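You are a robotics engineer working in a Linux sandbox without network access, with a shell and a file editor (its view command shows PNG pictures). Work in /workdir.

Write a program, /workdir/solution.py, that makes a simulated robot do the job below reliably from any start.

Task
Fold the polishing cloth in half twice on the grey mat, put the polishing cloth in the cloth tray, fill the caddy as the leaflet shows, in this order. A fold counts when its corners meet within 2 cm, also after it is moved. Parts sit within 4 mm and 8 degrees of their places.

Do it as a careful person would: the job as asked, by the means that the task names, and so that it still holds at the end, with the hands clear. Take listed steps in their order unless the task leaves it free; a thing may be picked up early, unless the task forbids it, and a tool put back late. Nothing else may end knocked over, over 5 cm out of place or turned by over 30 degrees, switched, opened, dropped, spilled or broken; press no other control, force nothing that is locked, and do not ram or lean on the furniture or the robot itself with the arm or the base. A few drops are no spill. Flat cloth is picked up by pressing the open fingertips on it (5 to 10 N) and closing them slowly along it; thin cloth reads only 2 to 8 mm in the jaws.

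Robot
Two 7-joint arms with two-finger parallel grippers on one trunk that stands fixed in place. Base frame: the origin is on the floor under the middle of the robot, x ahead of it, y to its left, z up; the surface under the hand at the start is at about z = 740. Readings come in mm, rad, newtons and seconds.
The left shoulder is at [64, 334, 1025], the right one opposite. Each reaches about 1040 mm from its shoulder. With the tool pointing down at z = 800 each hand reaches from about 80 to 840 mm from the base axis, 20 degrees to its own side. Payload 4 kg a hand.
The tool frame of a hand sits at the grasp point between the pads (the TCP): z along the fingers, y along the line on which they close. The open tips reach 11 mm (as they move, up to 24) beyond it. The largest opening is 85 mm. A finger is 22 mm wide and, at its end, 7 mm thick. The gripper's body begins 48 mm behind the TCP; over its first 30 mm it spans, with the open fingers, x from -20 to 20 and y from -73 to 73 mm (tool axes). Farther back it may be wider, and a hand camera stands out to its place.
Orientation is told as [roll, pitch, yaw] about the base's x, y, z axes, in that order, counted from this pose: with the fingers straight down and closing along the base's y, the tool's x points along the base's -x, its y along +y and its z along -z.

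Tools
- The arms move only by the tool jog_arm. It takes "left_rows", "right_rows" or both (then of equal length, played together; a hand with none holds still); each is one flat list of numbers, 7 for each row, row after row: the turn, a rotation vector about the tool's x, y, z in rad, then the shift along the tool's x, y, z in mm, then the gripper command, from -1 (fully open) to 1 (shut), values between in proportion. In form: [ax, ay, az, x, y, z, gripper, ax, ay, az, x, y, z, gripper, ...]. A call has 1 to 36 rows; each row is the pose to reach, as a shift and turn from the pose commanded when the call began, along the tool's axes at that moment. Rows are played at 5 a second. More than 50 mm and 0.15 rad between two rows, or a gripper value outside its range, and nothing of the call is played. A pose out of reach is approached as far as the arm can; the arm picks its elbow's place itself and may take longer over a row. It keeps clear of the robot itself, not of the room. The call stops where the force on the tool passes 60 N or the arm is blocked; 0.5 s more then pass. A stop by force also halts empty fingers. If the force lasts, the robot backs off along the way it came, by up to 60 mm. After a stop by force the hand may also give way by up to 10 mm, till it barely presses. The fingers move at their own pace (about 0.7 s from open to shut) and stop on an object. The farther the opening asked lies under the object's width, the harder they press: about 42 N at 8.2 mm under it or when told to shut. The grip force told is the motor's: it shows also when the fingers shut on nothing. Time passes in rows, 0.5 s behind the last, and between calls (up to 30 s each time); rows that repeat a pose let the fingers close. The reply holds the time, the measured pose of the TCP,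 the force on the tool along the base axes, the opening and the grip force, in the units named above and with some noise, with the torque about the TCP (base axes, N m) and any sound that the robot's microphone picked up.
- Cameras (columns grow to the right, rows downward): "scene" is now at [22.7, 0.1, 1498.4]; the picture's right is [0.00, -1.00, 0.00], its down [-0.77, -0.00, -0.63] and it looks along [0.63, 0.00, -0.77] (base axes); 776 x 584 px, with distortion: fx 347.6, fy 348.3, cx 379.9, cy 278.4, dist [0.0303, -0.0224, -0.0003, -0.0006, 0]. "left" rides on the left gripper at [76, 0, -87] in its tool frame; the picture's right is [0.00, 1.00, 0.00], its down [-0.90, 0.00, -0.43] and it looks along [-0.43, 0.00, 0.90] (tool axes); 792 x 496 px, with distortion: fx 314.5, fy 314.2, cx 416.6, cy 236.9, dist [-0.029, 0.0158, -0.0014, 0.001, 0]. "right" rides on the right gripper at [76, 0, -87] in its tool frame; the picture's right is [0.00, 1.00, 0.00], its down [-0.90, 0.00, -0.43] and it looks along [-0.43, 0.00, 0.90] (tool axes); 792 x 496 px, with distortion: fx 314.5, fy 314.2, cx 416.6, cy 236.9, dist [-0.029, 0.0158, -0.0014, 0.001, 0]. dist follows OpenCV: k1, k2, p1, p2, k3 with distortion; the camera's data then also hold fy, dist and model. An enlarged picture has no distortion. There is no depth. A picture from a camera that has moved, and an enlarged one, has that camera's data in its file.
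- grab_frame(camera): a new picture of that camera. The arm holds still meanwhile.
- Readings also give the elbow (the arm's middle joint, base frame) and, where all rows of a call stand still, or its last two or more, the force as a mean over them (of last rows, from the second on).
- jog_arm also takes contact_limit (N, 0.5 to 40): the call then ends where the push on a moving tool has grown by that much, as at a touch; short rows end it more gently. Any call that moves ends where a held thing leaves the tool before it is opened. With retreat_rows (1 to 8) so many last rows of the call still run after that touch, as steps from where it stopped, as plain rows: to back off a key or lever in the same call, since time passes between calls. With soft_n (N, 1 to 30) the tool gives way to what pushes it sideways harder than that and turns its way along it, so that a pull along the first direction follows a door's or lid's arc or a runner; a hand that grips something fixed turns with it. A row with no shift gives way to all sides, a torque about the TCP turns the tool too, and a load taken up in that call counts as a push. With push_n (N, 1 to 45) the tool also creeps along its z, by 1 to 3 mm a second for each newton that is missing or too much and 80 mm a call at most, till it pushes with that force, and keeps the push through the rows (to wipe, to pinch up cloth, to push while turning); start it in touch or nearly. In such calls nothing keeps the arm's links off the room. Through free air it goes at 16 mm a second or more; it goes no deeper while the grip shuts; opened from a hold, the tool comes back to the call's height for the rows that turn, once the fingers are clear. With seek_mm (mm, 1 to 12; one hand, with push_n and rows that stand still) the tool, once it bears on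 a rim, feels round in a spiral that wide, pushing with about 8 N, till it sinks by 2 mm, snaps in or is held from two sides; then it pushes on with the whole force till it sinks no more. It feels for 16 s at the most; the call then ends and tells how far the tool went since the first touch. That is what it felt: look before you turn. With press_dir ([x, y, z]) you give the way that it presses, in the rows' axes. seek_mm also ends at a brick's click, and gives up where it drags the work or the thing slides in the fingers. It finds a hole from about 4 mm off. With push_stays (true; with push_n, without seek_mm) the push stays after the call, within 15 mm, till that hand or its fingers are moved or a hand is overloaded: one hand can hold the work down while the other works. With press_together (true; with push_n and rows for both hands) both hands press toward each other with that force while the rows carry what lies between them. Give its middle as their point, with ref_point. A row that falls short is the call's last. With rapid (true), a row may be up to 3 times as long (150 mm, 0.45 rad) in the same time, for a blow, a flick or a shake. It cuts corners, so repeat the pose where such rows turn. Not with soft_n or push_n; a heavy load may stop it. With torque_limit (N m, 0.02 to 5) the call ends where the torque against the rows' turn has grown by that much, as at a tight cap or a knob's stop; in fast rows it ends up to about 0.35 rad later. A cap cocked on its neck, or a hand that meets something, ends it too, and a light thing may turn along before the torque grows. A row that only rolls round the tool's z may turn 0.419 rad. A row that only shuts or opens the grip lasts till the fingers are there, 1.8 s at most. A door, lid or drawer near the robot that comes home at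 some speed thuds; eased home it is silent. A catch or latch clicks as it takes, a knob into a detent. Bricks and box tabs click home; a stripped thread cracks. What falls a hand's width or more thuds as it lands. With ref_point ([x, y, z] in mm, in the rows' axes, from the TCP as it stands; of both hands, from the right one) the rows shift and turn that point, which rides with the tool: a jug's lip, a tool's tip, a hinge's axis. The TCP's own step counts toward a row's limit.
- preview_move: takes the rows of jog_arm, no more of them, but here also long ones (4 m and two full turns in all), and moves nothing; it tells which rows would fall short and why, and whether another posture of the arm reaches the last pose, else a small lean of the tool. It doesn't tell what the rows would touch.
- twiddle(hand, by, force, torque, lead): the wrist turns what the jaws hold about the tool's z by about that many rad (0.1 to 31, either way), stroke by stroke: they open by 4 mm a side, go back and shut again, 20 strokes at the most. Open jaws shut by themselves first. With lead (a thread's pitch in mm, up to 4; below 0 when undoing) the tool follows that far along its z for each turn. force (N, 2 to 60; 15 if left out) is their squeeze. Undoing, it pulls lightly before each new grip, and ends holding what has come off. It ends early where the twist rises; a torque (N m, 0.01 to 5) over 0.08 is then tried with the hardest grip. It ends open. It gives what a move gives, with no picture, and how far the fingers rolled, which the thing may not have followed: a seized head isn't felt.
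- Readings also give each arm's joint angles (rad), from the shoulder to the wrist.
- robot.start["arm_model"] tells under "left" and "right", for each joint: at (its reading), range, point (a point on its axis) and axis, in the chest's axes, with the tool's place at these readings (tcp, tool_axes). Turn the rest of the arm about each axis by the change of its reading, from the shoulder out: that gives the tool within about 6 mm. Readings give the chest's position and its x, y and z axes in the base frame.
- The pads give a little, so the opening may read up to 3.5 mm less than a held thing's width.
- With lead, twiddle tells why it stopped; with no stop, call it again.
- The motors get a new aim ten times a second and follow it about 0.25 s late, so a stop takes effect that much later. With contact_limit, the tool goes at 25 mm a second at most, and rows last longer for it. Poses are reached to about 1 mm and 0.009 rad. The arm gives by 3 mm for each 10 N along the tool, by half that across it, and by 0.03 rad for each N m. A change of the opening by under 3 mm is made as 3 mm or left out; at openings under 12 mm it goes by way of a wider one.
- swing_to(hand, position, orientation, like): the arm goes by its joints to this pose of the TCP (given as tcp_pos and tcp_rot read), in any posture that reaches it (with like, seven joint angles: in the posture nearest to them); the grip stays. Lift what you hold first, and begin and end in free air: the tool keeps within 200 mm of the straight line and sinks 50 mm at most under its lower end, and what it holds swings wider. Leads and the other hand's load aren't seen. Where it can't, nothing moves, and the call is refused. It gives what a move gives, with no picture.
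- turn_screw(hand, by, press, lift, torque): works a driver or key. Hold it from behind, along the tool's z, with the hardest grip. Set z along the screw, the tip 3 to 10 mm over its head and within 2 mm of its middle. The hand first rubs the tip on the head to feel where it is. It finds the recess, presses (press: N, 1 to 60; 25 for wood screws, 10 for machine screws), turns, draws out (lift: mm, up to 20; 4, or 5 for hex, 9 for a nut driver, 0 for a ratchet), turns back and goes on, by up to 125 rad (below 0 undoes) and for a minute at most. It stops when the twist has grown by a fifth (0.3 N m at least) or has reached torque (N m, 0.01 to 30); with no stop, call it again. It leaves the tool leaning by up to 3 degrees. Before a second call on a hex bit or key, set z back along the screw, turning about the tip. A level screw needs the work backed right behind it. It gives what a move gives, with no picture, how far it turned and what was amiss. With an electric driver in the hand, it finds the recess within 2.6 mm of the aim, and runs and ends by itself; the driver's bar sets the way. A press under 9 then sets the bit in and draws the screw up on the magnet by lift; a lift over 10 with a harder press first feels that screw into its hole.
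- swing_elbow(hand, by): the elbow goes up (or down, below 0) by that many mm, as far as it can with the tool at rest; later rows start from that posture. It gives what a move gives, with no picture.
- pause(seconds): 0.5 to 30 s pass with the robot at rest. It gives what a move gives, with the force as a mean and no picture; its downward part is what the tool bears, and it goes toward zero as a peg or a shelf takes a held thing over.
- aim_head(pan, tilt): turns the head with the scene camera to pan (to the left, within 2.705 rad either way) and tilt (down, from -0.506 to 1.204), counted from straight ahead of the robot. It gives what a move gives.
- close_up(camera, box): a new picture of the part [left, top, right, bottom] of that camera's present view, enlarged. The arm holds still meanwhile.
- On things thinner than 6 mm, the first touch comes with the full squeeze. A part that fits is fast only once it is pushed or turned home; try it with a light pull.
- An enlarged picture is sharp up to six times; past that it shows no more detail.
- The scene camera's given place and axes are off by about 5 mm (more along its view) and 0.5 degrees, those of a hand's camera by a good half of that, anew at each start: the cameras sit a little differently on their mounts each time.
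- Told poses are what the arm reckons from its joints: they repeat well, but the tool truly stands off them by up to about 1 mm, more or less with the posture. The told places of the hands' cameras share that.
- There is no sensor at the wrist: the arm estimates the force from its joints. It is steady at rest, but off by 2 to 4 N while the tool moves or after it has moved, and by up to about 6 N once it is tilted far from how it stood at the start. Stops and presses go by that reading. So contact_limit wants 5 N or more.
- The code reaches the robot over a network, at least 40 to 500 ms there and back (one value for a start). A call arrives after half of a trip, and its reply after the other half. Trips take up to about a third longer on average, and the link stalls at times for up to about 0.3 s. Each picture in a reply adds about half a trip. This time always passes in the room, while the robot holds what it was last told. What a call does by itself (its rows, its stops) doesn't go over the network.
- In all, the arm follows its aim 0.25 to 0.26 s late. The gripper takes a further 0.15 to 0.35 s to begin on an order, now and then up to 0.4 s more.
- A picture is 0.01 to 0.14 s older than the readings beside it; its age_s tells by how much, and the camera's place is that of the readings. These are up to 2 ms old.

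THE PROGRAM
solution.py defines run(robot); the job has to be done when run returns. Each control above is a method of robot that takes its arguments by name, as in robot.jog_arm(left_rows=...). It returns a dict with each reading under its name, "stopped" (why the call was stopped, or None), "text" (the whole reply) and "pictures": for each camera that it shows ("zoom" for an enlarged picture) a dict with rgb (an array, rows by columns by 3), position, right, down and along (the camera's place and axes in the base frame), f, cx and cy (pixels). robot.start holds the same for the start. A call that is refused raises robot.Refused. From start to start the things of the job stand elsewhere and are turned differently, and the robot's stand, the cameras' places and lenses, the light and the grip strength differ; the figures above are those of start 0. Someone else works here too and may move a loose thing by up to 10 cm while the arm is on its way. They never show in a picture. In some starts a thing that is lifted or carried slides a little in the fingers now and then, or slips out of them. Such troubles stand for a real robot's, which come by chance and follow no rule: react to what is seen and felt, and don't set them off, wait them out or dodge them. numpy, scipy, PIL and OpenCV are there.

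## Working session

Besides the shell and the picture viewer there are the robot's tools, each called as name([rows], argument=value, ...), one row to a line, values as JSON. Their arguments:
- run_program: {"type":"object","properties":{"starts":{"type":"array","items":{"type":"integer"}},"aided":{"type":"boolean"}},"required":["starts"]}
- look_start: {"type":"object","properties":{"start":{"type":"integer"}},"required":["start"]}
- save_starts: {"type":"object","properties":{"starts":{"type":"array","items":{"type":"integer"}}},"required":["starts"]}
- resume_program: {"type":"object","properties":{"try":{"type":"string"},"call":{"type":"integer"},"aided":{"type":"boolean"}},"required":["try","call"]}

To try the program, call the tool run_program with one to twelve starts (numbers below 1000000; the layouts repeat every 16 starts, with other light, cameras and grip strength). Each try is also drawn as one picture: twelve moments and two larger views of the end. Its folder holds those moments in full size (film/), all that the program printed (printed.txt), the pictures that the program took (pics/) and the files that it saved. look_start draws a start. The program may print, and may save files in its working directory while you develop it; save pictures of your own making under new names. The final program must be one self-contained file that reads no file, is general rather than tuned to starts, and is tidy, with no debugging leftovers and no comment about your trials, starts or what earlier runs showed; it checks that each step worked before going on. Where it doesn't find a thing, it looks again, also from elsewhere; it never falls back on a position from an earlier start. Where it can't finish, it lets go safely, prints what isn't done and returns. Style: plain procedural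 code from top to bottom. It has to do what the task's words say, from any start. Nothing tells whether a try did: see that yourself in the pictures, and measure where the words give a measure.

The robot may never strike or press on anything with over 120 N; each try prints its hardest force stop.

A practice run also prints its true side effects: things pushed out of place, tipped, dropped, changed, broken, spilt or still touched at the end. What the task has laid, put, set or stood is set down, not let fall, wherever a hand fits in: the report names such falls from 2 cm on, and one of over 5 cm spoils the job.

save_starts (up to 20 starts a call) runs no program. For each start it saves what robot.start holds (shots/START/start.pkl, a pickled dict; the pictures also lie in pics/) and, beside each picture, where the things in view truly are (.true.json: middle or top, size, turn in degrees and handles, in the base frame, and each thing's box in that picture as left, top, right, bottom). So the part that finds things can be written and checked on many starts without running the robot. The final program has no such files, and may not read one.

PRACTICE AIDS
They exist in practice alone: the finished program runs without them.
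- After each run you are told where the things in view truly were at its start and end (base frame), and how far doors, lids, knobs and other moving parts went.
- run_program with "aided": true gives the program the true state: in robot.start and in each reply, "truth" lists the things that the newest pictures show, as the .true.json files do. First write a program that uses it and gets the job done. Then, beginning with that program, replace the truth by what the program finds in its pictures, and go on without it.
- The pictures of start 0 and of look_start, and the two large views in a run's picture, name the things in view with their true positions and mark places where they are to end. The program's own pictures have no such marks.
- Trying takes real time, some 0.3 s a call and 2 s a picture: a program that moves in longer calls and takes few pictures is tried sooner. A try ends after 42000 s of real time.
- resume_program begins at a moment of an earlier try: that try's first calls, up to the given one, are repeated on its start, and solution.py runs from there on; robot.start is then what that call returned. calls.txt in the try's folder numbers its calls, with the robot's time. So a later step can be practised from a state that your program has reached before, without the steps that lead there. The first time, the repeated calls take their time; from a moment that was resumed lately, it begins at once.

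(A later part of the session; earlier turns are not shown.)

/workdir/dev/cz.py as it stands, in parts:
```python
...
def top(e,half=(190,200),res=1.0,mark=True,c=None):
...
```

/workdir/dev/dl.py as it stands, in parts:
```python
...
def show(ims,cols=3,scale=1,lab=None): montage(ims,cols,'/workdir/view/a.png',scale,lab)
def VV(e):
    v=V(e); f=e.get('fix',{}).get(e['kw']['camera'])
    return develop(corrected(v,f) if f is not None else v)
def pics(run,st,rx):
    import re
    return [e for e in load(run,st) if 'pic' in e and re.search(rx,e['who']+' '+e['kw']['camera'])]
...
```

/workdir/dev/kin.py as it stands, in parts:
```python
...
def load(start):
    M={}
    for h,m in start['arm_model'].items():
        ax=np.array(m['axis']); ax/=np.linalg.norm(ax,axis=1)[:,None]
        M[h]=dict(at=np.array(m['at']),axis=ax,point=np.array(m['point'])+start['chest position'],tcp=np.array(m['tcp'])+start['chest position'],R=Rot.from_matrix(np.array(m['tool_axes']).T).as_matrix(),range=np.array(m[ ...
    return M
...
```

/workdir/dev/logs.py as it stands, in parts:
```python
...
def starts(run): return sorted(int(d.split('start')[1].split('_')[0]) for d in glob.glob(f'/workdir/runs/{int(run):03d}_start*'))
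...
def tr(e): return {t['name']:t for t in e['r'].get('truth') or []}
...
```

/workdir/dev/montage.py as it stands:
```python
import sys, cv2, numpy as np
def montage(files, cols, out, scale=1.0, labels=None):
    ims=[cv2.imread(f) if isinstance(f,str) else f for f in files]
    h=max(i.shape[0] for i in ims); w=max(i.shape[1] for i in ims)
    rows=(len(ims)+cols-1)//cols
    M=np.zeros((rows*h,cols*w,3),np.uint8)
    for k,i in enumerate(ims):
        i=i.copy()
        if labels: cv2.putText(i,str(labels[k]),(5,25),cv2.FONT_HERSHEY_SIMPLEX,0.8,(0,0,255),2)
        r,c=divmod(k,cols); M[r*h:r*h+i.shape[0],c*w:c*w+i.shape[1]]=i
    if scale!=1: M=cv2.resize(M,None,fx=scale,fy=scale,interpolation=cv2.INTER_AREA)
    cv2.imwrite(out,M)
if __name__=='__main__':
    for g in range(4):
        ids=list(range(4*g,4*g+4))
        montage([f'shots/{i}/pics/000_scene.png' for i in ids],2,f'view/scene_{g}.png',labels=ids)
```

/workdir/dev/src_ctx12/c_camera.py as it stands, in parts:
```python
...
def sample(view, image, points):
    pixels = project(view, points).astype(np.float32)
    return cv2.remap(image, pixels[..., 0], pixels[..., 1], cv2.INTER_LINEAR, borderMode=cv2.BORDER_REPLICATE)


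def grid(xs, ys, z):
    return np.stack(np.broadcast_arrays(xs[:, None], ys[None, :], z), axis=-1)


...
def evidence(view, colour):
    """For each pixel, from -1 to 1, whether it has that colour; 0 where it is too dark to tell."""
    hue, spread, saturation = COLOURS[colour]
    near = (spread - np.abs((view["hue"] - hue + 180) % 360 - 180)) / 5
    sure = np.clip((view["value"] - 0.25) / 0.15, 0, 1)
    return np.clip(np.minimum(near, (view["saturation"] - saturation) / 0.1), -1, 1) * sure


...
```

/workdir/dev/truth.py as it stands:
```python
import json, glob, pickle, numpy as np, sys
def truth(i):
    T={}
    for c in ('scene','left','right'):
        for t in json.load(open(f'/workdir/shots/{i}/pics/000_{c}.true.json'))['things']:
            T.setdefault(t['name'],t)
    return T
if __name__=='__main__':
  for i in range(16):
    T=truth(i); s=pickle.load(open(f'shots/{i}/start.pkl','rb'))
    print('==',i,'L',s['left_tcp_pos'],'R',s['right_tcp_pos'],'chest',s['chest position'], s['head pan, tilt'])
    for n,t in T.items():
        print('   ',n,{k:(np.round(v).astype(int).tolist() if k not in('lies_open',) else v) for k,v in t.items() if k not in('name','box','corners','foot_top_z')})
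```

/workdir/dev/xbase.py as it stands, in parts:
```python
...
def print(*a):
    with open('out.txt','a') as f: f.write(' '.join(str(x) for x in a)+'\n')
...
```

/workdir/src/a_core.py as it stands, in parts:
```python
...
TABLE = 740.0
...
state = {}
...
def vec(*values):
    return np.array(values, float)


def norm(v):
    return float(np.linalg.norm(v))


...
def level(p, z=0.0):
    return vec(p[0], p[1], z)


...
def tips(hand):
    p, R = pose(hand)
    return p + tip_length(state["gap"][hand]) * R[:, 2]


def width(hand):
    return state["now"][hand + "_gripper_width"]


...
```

```bash
cd /workdir; cat dev/sp.py; python3 dev/sp.py 028 | cut -c1-150 | head -50; python3 dev/f1.py 028; python3 dev/f1.py 039 | head -14; cat dev/f1.py
```

```text
# sp.py RUN.. : single-layer sweeps: nearest true corner, offset of the pin from it, W
import sys; a=sys.argv[1:]; sys.argv=sys.argv[:1]
exec(open('/workdir/dev/dl.py').read())
import pickle,re
def sweeps(run,st):
    L=load(run,st); K=None; out=[]
    for i,e in enumerate(L):
        if 'pic' in e:
            for t in e['r'].get('truth') or []:
                if t['name']=='polishing cloth': K=np.array(t['own_corners'])
        if e['name']=='jog_arm' and e['who'].startswith('sweep') and 'contact_limit' in e['kw'] and i+1<len(L) and L[i+1]['who'].startswith('sweep') and K is not None:
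            for h in HANDS:
                if h+'_rows' in e['kw']:
                    r=e['r']; n=L[i+1]['r']; R=Rotation.from_euler('xyz',r[h+'_tcp_rot']).as_matrix()@TOOL_DOWN; p=np.array(r[h+'_tcp_pos']); w=r[h+'_gripper_width']
                    inw=unit(level(np.array(n[h+'_tcp_pos'])-p)); pin=p+tip_length(w)*R[:,2]+w/2*inw
                    out.append(dict(run=run,st=st,n=e['n'],h=h,who=e['who'],K=K,pin=pin,inw=inw,w0=w,W=n[h+'_gripper_width'],F=r[h+'_wrist_force'],F2=n[h+'_wrist_force'],tilt=R[:,2]@inw,lean=R[:,2]@np.cross(Z,inw),z=(p+tip_length(w)*R[:,2])[2]))
    return out
if __name__=='__main__':
  for run in a:
    for st in starts(run):
        for s in sweeps(run,st):
            if 'spread' in s['who'].split('<')[2]:
                d=np.linalg.norm((s['K']-s['pin']+30*s['inw'])[:,:2],axis=1); j=d.argmin(); v=s['pin']-s['K'][j]
                print(run,st,s['n'],s['h'][0],'c',j,'z%d'%(s['K'][j][2]-740),'in %.0f side %.0f'%(v@s['inw'],v@np.cross(Z,s['inw'])),'dir %.1f'%bearing(s['inw']),'tilt %.3f lean %.2f z %.1f F %.0f'%(s['tilt'],s['lean'],s['z']-740,s['F'][2]),'W',s['W'])
028 1344 52 r c 1 z3 in 35 side 2 dir 0.5 tilt 0.017 lean 0.00 z 1.0 F 5 W 2.3
028 1344 63 l c 0 z2 in 34 side 5 dir -0.2 tilt 0.019 lean 0.00 z 1.3 F 4 W 1.9
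028 1345 69 r c 1 z3 in 31 side -1 dir 0.4 tilt 0.016 lean 0.00 z -0.0 F 4 W 2.5
028 1345 80 l c 0 z1 in 31 side -1 dir -0.1 tilt 0.014 lean -0.00 z 1.5 F 5 W 0.0
028 1345 84 l c 0 z1 in 33 side -1 dir -0.1 tilt 0.030 lean 0.01 z 1.2 F 4 W 1.6
028 1346 85 r c 0 z1 in 36 side -2 dir -1.0 tilt 0.023 lean -0.00 z 1.0 F 8 W 1.7
028 1346 96 l c 1 z1 in 33 side 1 dir 0.3 tilt 0.019 lean -0.00 z 0.8 F 2 W 1.7
028 1347 69 r c 1 z3 in 32 side -2 dir 0.5 tilt 0.017 lean -0.00 z 0.8 F 4 W 2.4
028 1347 80 l c 0 z1 in 32 side -2 dir -0.1 tilt 0.019 lean 0.00 z 0.9 F 5 W 2.0
028 1348 62 r c 1 z4 in 31 side -0 dir 0.6 tilt 0.021 lean -0.00 z 0.9 F 5 W 1.9
028 1348 73 l c 0 z6 in 35 side -1 dir -0.1 tilt 0.014 lean 0.00 z 0.9 F 8 W 1.5
028 1349 92 l c 3 z1 in 33 side 5 dir 0.1 tilt 0.017 lean 0.01 z 1.1 F 6 W 2.0
028 1349 103 r c 1 z46 in 47 side -21 dir 0.7 tilt 0.019 lean 0.00 z 1.3 F 8 W 2.0
028 1349 114 l c 0 z1 in 36 side 9 dir -0.3 tilt 0.019 lean 0.00 z 1.0 F 6 W 0.0
028 1349 118 l c 0 z1 in 38 side 8 dir -0.2 tilt 0.030 lean 0.01 z 1.1 F 5 W 0.3
028 1349 122 l c 0 z1 in 41 side 9 dir -0.3 tilt 0.045 lean 0.01 z 1.4 F 6 W 1.5
028 1349 141 l c 3 z1 in 32 side -1 dir -0.5 tilt 0.014 lean 0.00 z 1.1 F 7 W 2.0
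028 1349 141 r c 2 z13 in 20 side 37 dir 1.1 tilt 0.017 lean -0.00 z 0.9 F 4 W 2.7
028 1349 154 l c 0 z1 in 32 side -2 dir -0.6 tilt 0.016 lean 0.00 z 1.2 F 8 W 1.5
028 1349 154 r c 1 z1 in 29 side -3 dir 0.9 tilt 0.010 lean -0.00 z 1.4 F 7 W 2.0
028 1349 242 r c 2 z4 in 36 side -2 dir -0.6 tilt 0.017 lean -0.00 z 3.3 F 10 W 3.6
028 1349 253 l c 2 z6 in 38 side 11 dir -0.4 tilt 0.016 lean 0.00 z 1.1 F 5 W 1.5
028 1349 267 r c 3 z2 in 32 side -2 dir -0.4 tilt 0.018 lean 0.00 z 1.2 F 7 W 2.4
028 1349 286 l c 1 z14 in 36 side 6 dir -0.7 tilt 0.014 lean 0.00 z 0.9 F 6 W 2.0
028 1349 286 r c 0 z1 in 35 side -5 dir 0.8 tilt 0.016 lean -0.00 z 1.1 F 6 W 1.5
028 1349 299 l c 2 z2 in 34 side -3 dir -0.8 tilt 0.016 lean 0.00 z 1.2 F 6 W 1.5
028 1349 299 r c 3 z5 in 31 side -3 dir 0.7 tilt 0.014 lean -0.00 z 0.9 F 5 W 2.4
028 1352 83 r c 1 z3 in 33 side 0 dir 0.3 tilt 0.016 lean 0.00 z 0.4 F 4 W 2.5
028 1352 94 l c 0 z1 in 32 side 2 dir -0.2 tilt 0.018 lean 0.01 z 0.7 F 7 W 1.7
028 1354 52 r c 1 z5 in 35 side -6 dir 0.4 tilt 0.019 lean -0.00 z 0.9 F 4 W 2.4
028 1354 63 l c 0 z4 in 33 side 0 dir -0.2 tilt 0.016 lean -0.00 z 1.0 F 5 W 1.6
028 1355 38 r c 1 z4 in 38 side -12 dir 0.3 tilt 0.018 lean -0.00 z 1.0 F 6 W 2.0
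028 1355 49 l c 0 z1 in 33 side -1 dir -0.2 tilt 0.018 lean 0.00 z 1.2 F 5 W 1.7
028 1357 60 r c 1 z4 in 38 side -16 dir 0.4 tilt 0.018 lean -0.00 z 0.8 F 6 W 2.9
028 1357 71 l c 0 z1 in 34 side 1 dir -0.4 tilt 0.023 lean 0.00 z 2.9 F 6 W 8.0
028 1357 82 r c 2 z6 in 33 side -4 dir 0.4 tilt 0.014 lean -0.01 z 0.8 F 7 W 0.0
028 1357 86 r c 2 z6 in 35 side -3 dir 0.4 tilt 0.028 lean -0.00 z 0.6 F 5 W 1.5
028 1357 97 l c 3 z1 in 29 side -1 dir -0.4 tilt 0.012 lean -0.00 z 0.5 F 5 W 1.5
028 1357 297 l c 3 z1 in 26 side 9 dir -1.1 tilt 0.003 lean -0.00 z 3.2 F 9 W 4.8
028 1357 297 r c 2 z5 in 34 side -2 dir 0.4 tilt 0.023 lean -0.01 z 0.7 F 6 W 1.5
028 1357 308 l c 1 z1 in 30 side 33 dir 0.2 tilt 0.004 lean 0.00 z 0.9 F 3 W 2.5
028 1358 80 r c 0 z5 in 32 side 0 dir 0.5 tilt 0.019 lean -0.00 z 1.0 F 5 W 1.5
028 1358 91 l c 3 z1 in 29 side 2 dir -0.2 tilt 0.015 lean 0.00 z 1.0 F 6 W 2.0
028 1359 90 r c 1 z4 in 33 side -1 dir 0.4 tilt 0.021 lean -0.00 z 0.7 F 6 W 2.3
028 1359 101 l c 0 z1 in 30 side -1 dir -0.2 tilt 0.012 lean -0.00 z 1.1 F 5 W 1.7
1344 | l c0 b32 W 1.9 tip  -1, -5, 1 land -18,-22, 4 lowmove  14, -1, 0 | r c1 b32 W 2.3 tip  -1, -2, 6 land  19,-15, 7 lowmove  -6, -4,-6  span 291
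1345 | l c0 b35 W 1.6 tip   0,  1, 2 land  -8,-22, 7 lowmove  19,  1, 0 | r c1 b32 W 2.5 tip   0,  0, 8 land  17, -8, 9 lowmove -10, -2, 0  span 302
1346 | l c1 b32 W 1.7 tip   0,  0, 1 land  14,-15, 2 lowmove   0,  1, 0 | r c0 b32 W 1.7 tip  -2,-13, 9 land -14, -2, 0 lowmove  -1,  0, 0  span 283
1347 | l c0 b32 W 2.0 tip   0,  2,-2 land -19,-19, 5 lowmove  10, -4, 0 | r c1 b32 W 2.4 tip  -1,  2, 6 land  11, -6, 5 lowmove  -7, -1,-2  span 279
1348 | l c0 b32 W 1.5 tip  -3, -2, 7 land  -3,-19, 8 lowmove   6, -1, 0 | r c1 b32 W 1.9 tip  -4, -2, 8 land  17,-13,10 lowmove -10, -5, 0  span 277
1349 | l c0 b32 W 1.2 tip   0,  1, 0 land -11,-17,-2 lowmove  29,  1, 2 | r c1 b32 W 2.0 tip  -1,  1, 7 land  31,-12,10 lowmove -18, -2, 0  span 299
1352 | l c0 b32 W 1.7 tip   0, -1, 3 land -15,-22,12 lowmove  19,  0, 0 | r c1 b32 W 2.8 tip   0, -3, 6 land  22,-12, 5 lowmove -12, -3,-3  span 303
1354 | l c0 b32 W 1.6 tip  -1,  0,10 land  -5,-23, 8 lowmove   6,  1, 0 | r c1 b32 W 2.4 tip  -1,  2, 9 land  17,-10,10 lowmove  -8, -1,-5  span 274
1355 | l c0 b32 W 1.7 tip  -1, -2,-1 land  -8,-13, 0 lowmove   7,  0, 0 | r c1 b32 W 2.0 tip  -3,  9, 8 land   8, -4,10 lowmove  -6, -2,-7  span 281
1357 | l c3 b32 W 1.5 tip   0, -3,-1 land -12,-42, 0 lowmove  11,  3, 0 | r c2 b35 W 1.5 tip   0,  0,12 land  -9,-12,15 lowmove   0, -2, 0  span 282
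1358 | l c3 b32 W 2.0 tip  -1,  0,-1 land  18,-10, 2 lowmove  -2,  0, 0 | r c0 b32 W 1.5 tip   0, -3, 5 land   5, -8,10 lowmove  -4, -5, 0  span 306
1359 | l c0 b32 W 1.7 tip   0,  3, 1 land -13,-17,10 lowmove  20, -1, 0 | r c1 b32 W 2.3 tip  -2,  2, 6 land  18, -4,10 lowmove -14, -2, 0  span 303
1360 | l c0 b35 W 1.6 tip   0, -3, 3 land  -1, -8, 5 lowmove   8,  1, 0 | r c1 b32 W 2.5 tip  -2,  1, 6 land  13,  2, 5 lowmove  -7, -1,-4  span 309
1362 | l c0 b35 W 1.7 tip  -1,  4, 8 land -16,-12, 7 lowmove   6,  0, 0 | r c1 b32 W 2.4 tip  -1,  1, 6 land   7, -2, 5 lowmove  -5,  0, 0  span 288
1363 | l c1 b32 W 2.2 tip  -2,-20, 5 land  10,-19, 2 lowmove  -1,  1, 0 | r c0 b32 W 2.5 tip   0,-10,-1 land  -8,  7, 1 lowmove   0, -1, 0  span 274
1364 | l c3 b32 W 2.4 tip  -2, 12, 3 land  26,  7, 4 lowmove -13,  3, 0 | r c2 b32 W 1.2 tip   0,  3, 2 land -22,  9, 0 lowmove  26,  1, 1  span 302
1365 | l c1 b32 W 2.7 tip  -1, -7, 1 land  33, -3, 2 lowmove -12,  2, 0 | r c2 b32 W 2.1 tip  -1,  6, 0 land -34, 13,-9 lowmove  23,  5, 0  span 289
1366 | l c2 b32 W 1.6 tip  -1, -3, 0 land  -2,  8, 0 lowmove  11,  1,-7 | r c3 b32 W 2.3 tip   0,  1,-2 land  31, 25, 1 lowmove -11,  0, 0  span 279
1367 | l c3 b32 W 2.4 tip  -1, -1, 0 land   6,  6, 0 lowmove   0,  0, 0 | r c2 b32 W 2.0 tip  -1, -2,22 land  -4,  6,12 lowmove  -4,  0,-1  span 282
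1369 | l c0 b32 W 1.7 tip   0, -1, 2 land -20,-19, 0 lowmove  12,  0, 0 | r c1 b32 W 2.5 tip   0,  0, 1 land  27, 13,-3 lowmove -13, -2,-3  span 297
1370 | l c1 b32 W 2.8 tip  -1,  0,12 land  17, -8,-1 lowmove  -4,  1,-2 | r c2 b32 W 1.6 tip   0,  4, 0 land  -7, -1, 0 lowmove   4, -1, 0  span 272
1372 | l c0 b32 W 2.0 tip  -2,  5,11 land -13, -9, 3 lowmove   4,  1, 0 | r c1 b32 W 2.5 tip   0,  0, 5 land   3, -4, 5 lowmove  -3, -1, 0  span 286
1373 | l c0 b32 W 1.7 tip   0,  0,-2 land -31,-15, 1 lowmove   0,  1, 0 | r c1 b32 W 2.3 tip   0, -1, 6 land  -1, -2, 9 lowmove  -1,  0, 0  span 287
1375 | l c0 b32 W 1.8 tip  -1,-10, 2 land -10,-12, 0 lowmove   4,  0, 0 | r c1 b32 W 2.4 tip  -1, -1, 8 land   1,  6, 3 lowmove  -4, -1,-2  span 291
# f1.py RUN.. : first-fold landing against the grips
import sys; a=sys.argv[1:]; sys.argv=sys.argv[:1]
exec(open('/workdir/dev/pv.py').read())
f=lambda v:'%3d,%3d,%2d'%tuple(np.round(v))
for run in a:
  for st in starts(run):
    S=[s for s in peeks(run,st) if s['k'] is not None and s['layers']==2]
    if not S: continue
    L=load(run,st); n=S[0]['n']
    E=[e for e in L if e['n']<n and e['who'].startswith('cloth_outline<lay_out')][-1]
    J=[e for e in L if e['n']<E['n'] and 'left_tcp_pos' in e['r']][-1]; k0=np.array([t for t in E['r']['truth'] if t['name']=='polishing cloth'][0]['own_corners'])
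    S0=pickle.loads(E['state']); state.update(S0); state['now']=J['r']; t=f'{st} '
    for s in S[:2]:
        h=s['hand']; top,low=s['want']
        t+=f"| {h[0]} c{top} b{S0['pinching'][h]} W{width(h):4.1f} tip {f(k0[top]-tips(h))} land {f(s['k'][top]-s['k'][low])} lowmove {f(s['k'][low]-k0[low])} "
    print(t,'span %.0f'%norm(tips('left')-tips('right')))
```

```bash
cd /workdir; diff dev/src_ctx12/g_cloth.py src/g_cloth.py | cut -c1-230
```

```text
156c156,159
<     """Where the two edges of the top layer meet, as a steep and a flat view agree on it."""
---
>     """Where the two edges of the top layer meet, as a steep and a flat view agree on it.
> 
>     A curled corner looks blunt; its tip lies midway between the two shoulders.
>     """
170c173,176
<     return cells[row, column] + rises[rise] * Z
---
>     rows, columns = np.indices(cells.shape[:2])
>     nearby = np.where(np.hypot(rows - row, columns - column) < 50, scores.max(axis=0) + 0.3 * (rows + columns), -np.inf)
>     shoulders = [np.argmax(nearby + bias * (rows - columns)) for bias in (0.7, -0.7)]
>     return cells.reshape(-1, 3)[shoulders].mean(axis=0) + rises[rise] * Z
186a193,201
> def has_flap(corner):
>     """Whether an edge runs across the folded cloth whose near right corner lies there."""
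>     view, cells = look("scene", corner + vec(80, 80, 0), 130), corner + grid(np.arange(-15, 180), np.arange(-15, 180), 6)
>     inner = ndimage.binary_erosion(ndimage.binary_fill_holes(is_cloth(view, cells)), iterations=38)
>     steps = ndimage.gaussian_gradient_magnitude(sample(view, np.log(view["value"]), cells), 1)
>     note('flap', int(np.sum(steps[inner] > 0.03))) #dbg
>     return np.sum(steps[inner] > 0.03) > 300
> 
> 
248c263
< def pinch(grips, layers=1):
---
> def pinch(grips, layers=1, wad=OPEN):
251c266
<     A hand that gets too little of it tries again with more tilt.
---
>     A hand that gets too little tries again with more tilt; one that gets a wad, which lets layers slip, bites less.
254c269,270
<     for more, enough in ((0, 1.35), (0.02, 1.35), (0.035, 0.9)):
---
>     need(layers > 1 or all(clear_of_rim(edge, inward) for edge, inward, _ in grips.values()), "the cloth lies against the tray")
>     for more, least, most in ((0, 1.35, wad), (0.02, 1.35, wad), (0.035, 0.9, OPEN)):
256c272,273
<         grips = {hand: (edge, inward, bite + 3) for hand, (edge, inward, bite) in grips.items() if width(hand) < enough}
---
>         grips = {hand: (edge, inward, bite + (3 if width(hand) < least else -3))
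>                  for hand, (edge, inward, bite) in grips.items() if not least <= width(hand) <= most}
351a369,374
> def clear_of_rim(edge, inward):
>     """Whether the fingers can pinch the cloth's edge here without the tray's rim between or under them."""
>     outer, inner = off_rim(edge - 16 * inward), off_rim(edge + 36 * inward)
>     return outer * inner > 0 and min(abs(outer + 2), abs(inner + 2)) > 10
> 
> 
356,357c379
<     return (distance(fingers, obstacles()) > 0 and min(outer[0], inner[0]) > state["front"] + 4
<             and off_rim(outer) * off_rim(inner) > 0 and min(abs(off_rim(outer) + 2), abs(off_rim(inner) + 2)) > 10)
---
>     return distance(fingers, obstacles()) > 0 and min(outer[0], inner[0]) > state["front"] + 4 and clear_of_rim(tip, inward)
441c463
<     middle, ways = (corners["left"] + corners["right"]) / 2 - 12 * along, {}
---
>     middle, ways = (corners["left"] + corners["right"]) / 2 + 2 * along, {}
472c494
< def rub(strokes, layers):
---
> def rub(strokes, layers, press=2.0):
481c503
<         move(way((0, 0, 0, 1), (10, -2, -2, -2)), step=8, hold=1)
---
>         move(way((0, 0, 0, 1), (10, -press, -press, -press)), step=8, hold=1)
506c528
<     """Rub the top layer till its corners lie on the two below, a little to the right for the turn that follows. Returns the lower two."""
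---
>     """Rub the top layer till its corners lie on the two below. Returns the lower two."""
512c534
<         errors = {hand: corners[hand] - (9 + 3 * SIDE[hand]) * along - tops[hand] for hand in HANDS}
---
>         errors = {hand: corners[hand] + 3 * inward[hand] - tops[hand] for hand in HANDS}
516c538
<         aside, stretch = 0.4 * left + 0.6 * right, max(left - right - 8, 0) / 2
---
>         aside, stretch = (left + right) / 2, max(left - right - 8, 0) / 2
543c565
<         pinch({hand: (rim("left", ahead), -along, 40)}, layers=2)
---
>         pinch({hand: (rim("left", ahead), -along, 37)}, layers=2, wad=8.5 if hand == "right" else OPEN)
546,547c568,569
<     ends = {"left": rim("right", places["left"] - 2) + (state["pinching"]["left"] + 5) * along,
<             "right": corners["right"] + (places["right"] - 4) * back + ((corners["left"] - tips("right")) @ along + 11) * along}
---
>     ends = {"left": rim("right", places["left"] - 2) + state["pinching"]["left"] * along,
>             "right": corners["right"] + (places["right"] - 4) * back + ((corners["left"] - tips("right")) @ along + 5) * along}
556a579,581
>     look("right", tips("right"), 75); tag('gripped') #dbg
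>     carry({hand: way[:1] for hand, way in ways.items()}, step=30); ways = {hand: way[1:] for hand, way in ways.items()} #dbg
>     look("right", tips("right"), 95); look("scene", tips("right"), 110); tag('raised') #dbg
561,563c586,588
<     move({"left": [(wiped["left"],), (wiped["left"] + vec(0, 40, 60),)],
<           "right": [(wiped["right"],), (wiped["right"] + 60 * Z, pointed(upright(X), X, 0.15))]}, step=15)
<     step_aside("left")
---
>     move({"left": [(wiped["left"],), (wiped["left"] + vec(0, 40, 60),)], "right": [(wiped["right"],), (wiped["right"] + 60 * Z,)]}, step=15)
>     step_aside(*HANDS)
>     need(not has_flap(corners["right"]), "a layer of the cloth flipped over")
577c602
<         error = corner + 2 * back + 2 * along - top
---
>         error = corner + 2 * back - along - top
580c605
<         if norm(error) < 6 + 1.5 * tries:
---
>         if norm(error) < 5 + 1.5 * tries:
582,584c607,611
<         inward = max(error @ along, 0) * along + max(error @ back, 0) * back
<         rub({hand: (top + 100 * unit(inward) + 25 * diagonal, 1.2 * inward)}, 4)
<         rub({hand: (top + inward + 30 * diagonal, error - inward)}, 4)
---
>         inward, press = max(error @ along, 0) * along + max(error @ back, 0) * back, 2 + 0.6 * tries
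>         rub({hand: (top + 100 * unit(inward) + 25 * diagonal, 1.2 * inward)}, 4, press)
>         if error @ along < -12:
>             rub({hand: (top + 125 * back + 22 * along, (error @ along) * along)}, 4, press)
>         rub({hand: (top + inward + 30 * diagonal, 1.15 * (error - inward))}, 4, press)
```

```bash
cd /workdir; cat dev/dl.py; cat dev/pv.py | head -40; cat dev/cz.py | head -30
```

```text
import sys,importlib; sys.path.insert(0,'/workdir'); sys.path.insert(0,'/workdir/dev')
import glob
exec(''.join(open(f).read() for f in sorted(glob.glob('/workdir/src/[a-y]_*.py'))),globals())
from logs import load,starts,pic,tr
from montage import montage
from truth import truth
def note(*a): print(*[np.round(x,2) if isinstance(x,(float,np.ndarray)) else x for x in a])
def V(e): return view_of(pic(e))
def bgr(v): return np.ascontiguousarray(v['rgb'][...,::-1])
def show(ims,cols=3,scale=1,lab=None): montage(ims,cols,'/workdir/view/a.png',scale,lab)
def VV(e):
    v=V(e); f=e.get('fix',{}).get(e['kw']['camera'])
    return develop(corrected(v,f) if f is not None else v)
def pics(run,st,rx):
    import re
    return [e for e in load(run,st) if 'pic' in e and re.search(rx,e['who']+' '+e['kw']['camera'])]
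def over(v,name,foot,axis,im=None,col=(255,0,255)):
    im=bgr(v).copy() if im is None else im
    for sh,pr in PARTS[name]['shape']:
        cv2.polylines(im,[cv2.convexHull((project(v,foot+rings(pr)@axes_along(axis).T)*16).astype(np.int32))],True,col,1,cv2.LINE_AA,4)
    return im
def world(st):
    T=truth(st%16); m=vec(*T['grey mat']['top']); state.update(front=m[0]-345,wall=m[1]-458,seated=set(),tried=[],parts={})
    state['leaflet']=vec(m[0]+120,m[1]+35,740),vec(m[0]+120,m[1]-365,740); state['cameras']={'scene':{'place':vec(23,0,1498)}}
    return T
# pv.py RUN ST:N,ST:N.. | all  [filter expr] : peek pictures with truth (dots) and estimates (crosses)
exec(open('/workdir/dev/dl.py').read())
import pickle
def peeks(run,st):
    out=[]; L={e['n']:e for e in load(run,st) if 'pic' in e}
    try: f=open(f'/workdir/runs/{run}_start{st}/peeks.pkl','rb')
    except FileNotFoundError: return []
    while True:
        try: s=pickle.load(f)
        except EOFError: break
        P=[L[n] for n in sorted(L) if n<=s['n'] and L[n]['kw'].get('camera')==s['hand']][-2:]
        s.update(st=st,run=run,pics=[(g['pic'],g['fix'][s['hand']]) for g in P]); out.append(s)
    return out
def views_of(s): return [develop(corrected(view_of(dict(p,rgb=cv2.imdecode(p['rgb'],1))),f)) for p,f in s['pics']]
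def draw(s,v,r=45):
    im=bgr(v).copy(); px=lambda p: tuple(int(x) for x in project(v,p))
    for i,k in enumerate(s['k']): cv2.circle(im,px(k),4,(0,0,255) if i==s['want'][0] else (255,0,0) if i==s['want'][1] else (0,160,0),-1)
    cv2.drawMarker(im,px(s['top']),(0,0,255),1,18,2); cv2.drawMarker(im,px(s['low']),(255,0,0),1,18,2)
    return im[:,100:692]
if __name__=='__main__' and len(sys.argv)>2:
    run=sys.argv[1]; S=[]
    if sys.argv[2]=='all': S=[s for st in starts(run) for s in peeks(run,st) if eval(sys.argv[3])]
    else:
        for a in sys.argv[2].split(','):
            st,n=a.split(':'); S+=[s for s in peeks(run,int(st)) if s['n']==int(n.rstrip('lr')) and (n[-1].isdigit() or s['hand'][0]==n[-1])]
    show([draw(s,v) for s in S for v in views_of(s)],cols=4,scale=0.62,lab=[f"{s['st']}:{s['n']}{s['hand'][0]}" for s in S for _ in (0,1)])
exec(open('/workdir/dev/dl.py').read())
# cz.py RUN start:calls ... -> top-down rectified crops of the cloth
def top(e,half=(190,200),res=1.0,mark=True,c=None):
    v=VV(e); k=np.array(tr(e)['polishing cloth']['own_corners']) if tr(e).get('polishing cloth') else None
    c=k.mean(0) if c is None else c
    cells=grid(c[0]+np.arange(half[0],-half[0],-res),c[1]+np.arange(half[1],-half[1],-res),742.)
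    im=np.ascontiguousarray(sample(v,bgr(v),cells))
    if mark and k is not None:
        for i,p in enumerate(k):
            q=unproject(v,project(v,p),742.); u=(int((c[1]+half[1]-q[1])/res),int((c[0]+half[0]-q[0])/res))
            cv2.circle(im,u,2,(255,0,0),-1); cv2.putText(im,f'{i}:{p[2]-740:.0f}',(u[0]-14,u[1]+16),0,.42,(0,0,255),1)
    return im
if __name__=='__main__':
    ims=[];lab=[]
    for a in sys.argv[4:]:
        st,rx=a.split(':')
        for e in (pics(sys.argv[1],st,rx) if not rx[0].isdigit() else [e for e in load(sys.argv[1],st) if e['n'] in eval(rx+',')]):
            ims.append(top(e,res=float(sys.argv[2]))); lab.append(f"{st} #{e['n']}")
    show(ims,int(sys.argv[3]),1,lab); print(len(ims))
```

```bash
cd /workdir; cat > dev/tray.py <<'EOF'
import sys; a=sys.argv[1:]; sys.argv=sys.argv[:1]
exec(open('/workdir/dev/cz.py').read().split("if __name__")[0])
ims=[];lab=[]
for s in a:
    run,st=s.split(':'); P=pics(run,int(st),'cloth_outline<folded_outline')
    P=[e for e in P if np.array(tr(e)['polishing cloth']['own_corners'])[:,2].min()>743.5]
    e=P[0]; k=np.array(tr(e)['polishing cloth']['own_corners']); c=k.mean(0)+vec(75,65,0)
    ims.append(top(e,half=(105,105),res=0.6,c=c)); lab.append(s)
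show(ims,4,1,lab)
EOF
python3 dev/tray.py 028:1346 028:1348 028:1352 028:1357 039:1365 028:1344 039:1362 039:1366 039:1367 039:1370 028:1358 039:1360
```

```text
(no output)
```

View /workdir/view/a.png

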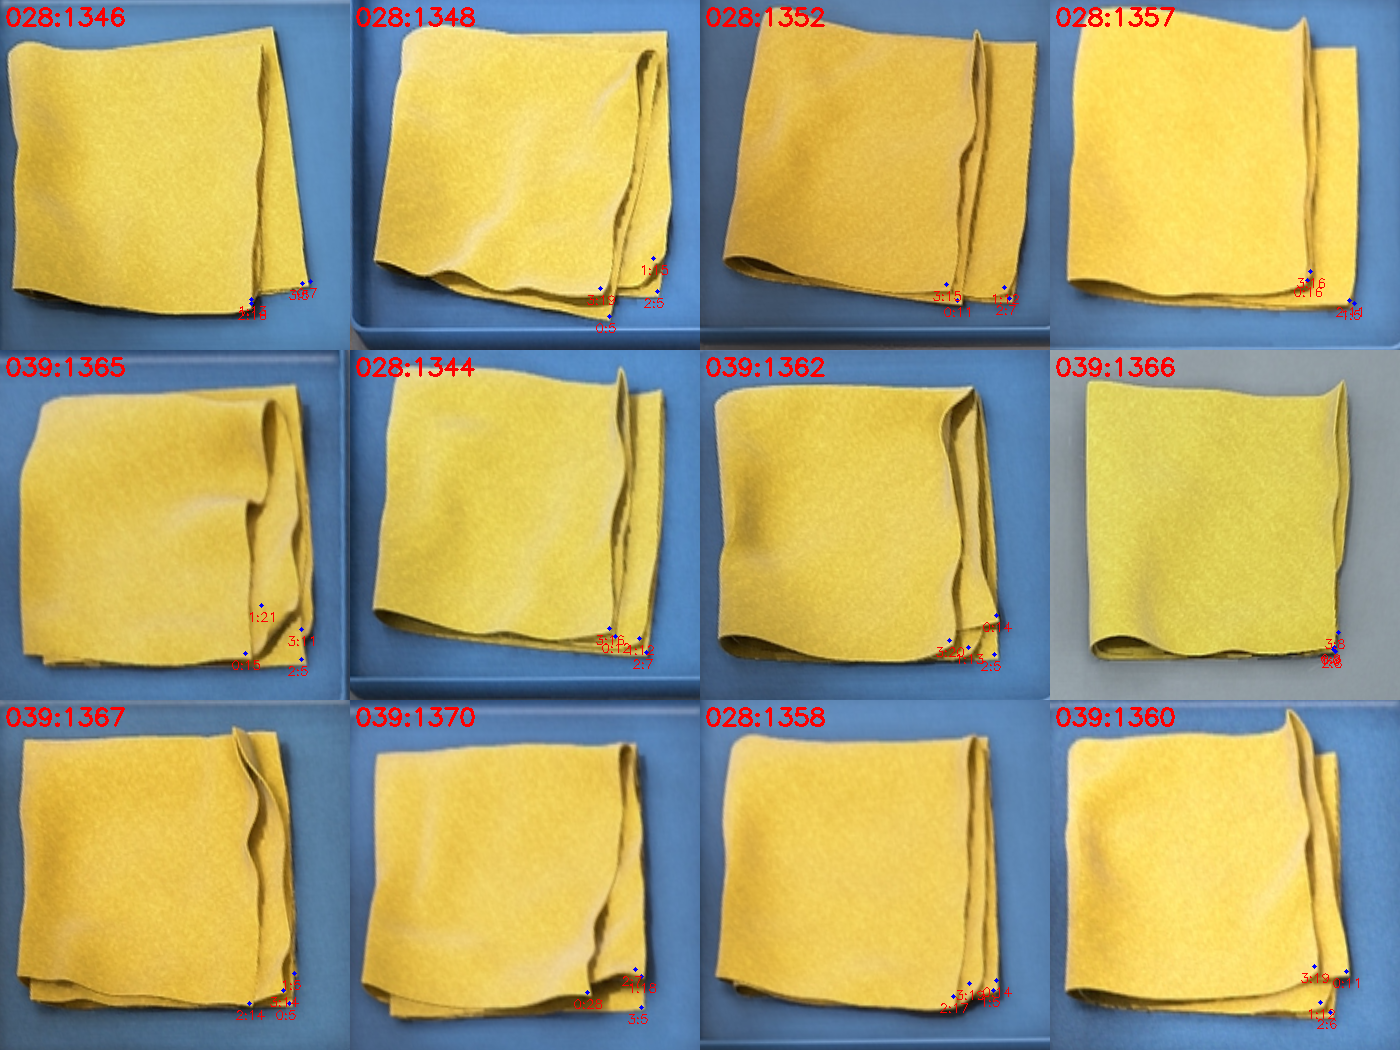

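```bash
cd /workdir
cp -r src dev/src_ctx14; cat > dev/lb.py <<'EOF'
import sys; a=sys.argv[1:]; sys.argv=sys.argv[:1]
exec(open('/workdir/dev/dl.py').read())
import pickle
for st in starts('039'):
    L=load('039',st)
    for i,e in enumerate(L):
        if 'pic' in e and e['who'].startswith('fold_again') and e['kw']['camera']=='right' and L[i+1]['kw'].get('camera')=='scene':
            J=[g for g in L[:i] if 'left_tcp_pos' in g['r']][-1]; state.update(pickle.loads(e['state'])); state['now']=J['r']
            v=VV(e); t=level(tips('right'),TABLE+1); k=np.array(tr(L[i+1])['polishing cloth']['own_corners']); d=np.linalg.norm(k-t,axis=1); j=np.argsort(d)[:2]
            out=[np.mean(sample(v,evidence(v,'yellow'),t+grid(np.arange(*xs),np.arange(*ys),0))>0) for xs,ys in (((-35,-5),(26,38)),((-50,-20),(26,38)),((-35,-5),(32,44)),((-50,-20),(36,48)))]
            print(st,e['n'],'W',width('right'),np.round(out,2),np.round(k[j]-t).astype(int).tolist())
EOF
python3 dev/lb.py
```

```text
1360 116 W 3.1 [0. 0. 0. 0.] [[-31, 24, 29], [-29, 14, 67]]
1362 145 W 2.9 [0. 0. 0. 0.] [[-27, 16, 45], [-33, 20, 46]]
1363 170 W 2.9 [0. 0. 0. 0.] [[-36, 27, 30], [-34, 2, 42]]
1363 379 W 3.2 [0.   0.02 0.   0.  ] [[-30, 27, 31], [-49, -2, 60]]
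1364 174 W 2.4 [0.08 0.08 0.03 0.02] [[-27, 40, 20], [-42, 7, 61]]
1365 422 W 3.9 [0. 0. 0. 0.] [[-31, 3, 52], [-49, 14, 53]]
1366 186 W 2.3 [0.94 0.56 1.   0.69] [[-34, 53, 0], [-34, 17, 50]]
1366 439 W 3.6 [0.09 0.54 0.01 0.11] [[-30, 28, 45], [-36, -3, 58]]
1367 184 W 2.8 [1.   0.95 1.   0.9 ] [[-23, 17, 49], [-40, 58, 0]]
1367 315 W 2.8 [0. 0. 0. 0.] [[-40, -2, 32], [-24, 10, 45]]
1367 448 W 3.2 [0. 0. 0. 0.] [[-13, -1, 42], [-51, -10, 48]]
1367 572 W 2.8 [0. 0. 0. 0.] [[-45, -3, 31], [-38, -11, 64]]
1369 178 W 2.0 [0.98 0.76 0.99 0.84] [[-37, 54, 0], [-41, 18, 58]]
1369 652 W 2.8 [1.   1.   0.83 0.81] [[-46, 13, 18], [-49, 46, 0]]
1370 412 W 2.8 [0. 0. 0. 0.] [[-39, 7, 41], [-36, 2, 61]]
1372 103 W 2.0 [1.   0.78 1.   0.62] [[-35, 59, 0], [-34, -10, 64]]
1372 371 W 3.6 [0.   0.18 0.   0.01] [[-34, 32, 24], [-37, -7, 56]]
1373 126 W 4.3 [0. 0. 0. 0.] [[-23, 1, 34], [-37, 10, 52]]
1373 286 W 2.6 [0. 0. 0. 0.] [[-39, 24, 47], [-45, 23, 68]]
1375 146 W 2.1 [0. 0. 0. 0.] [[-39, 24, 44], [-38, -10, 53]]
```

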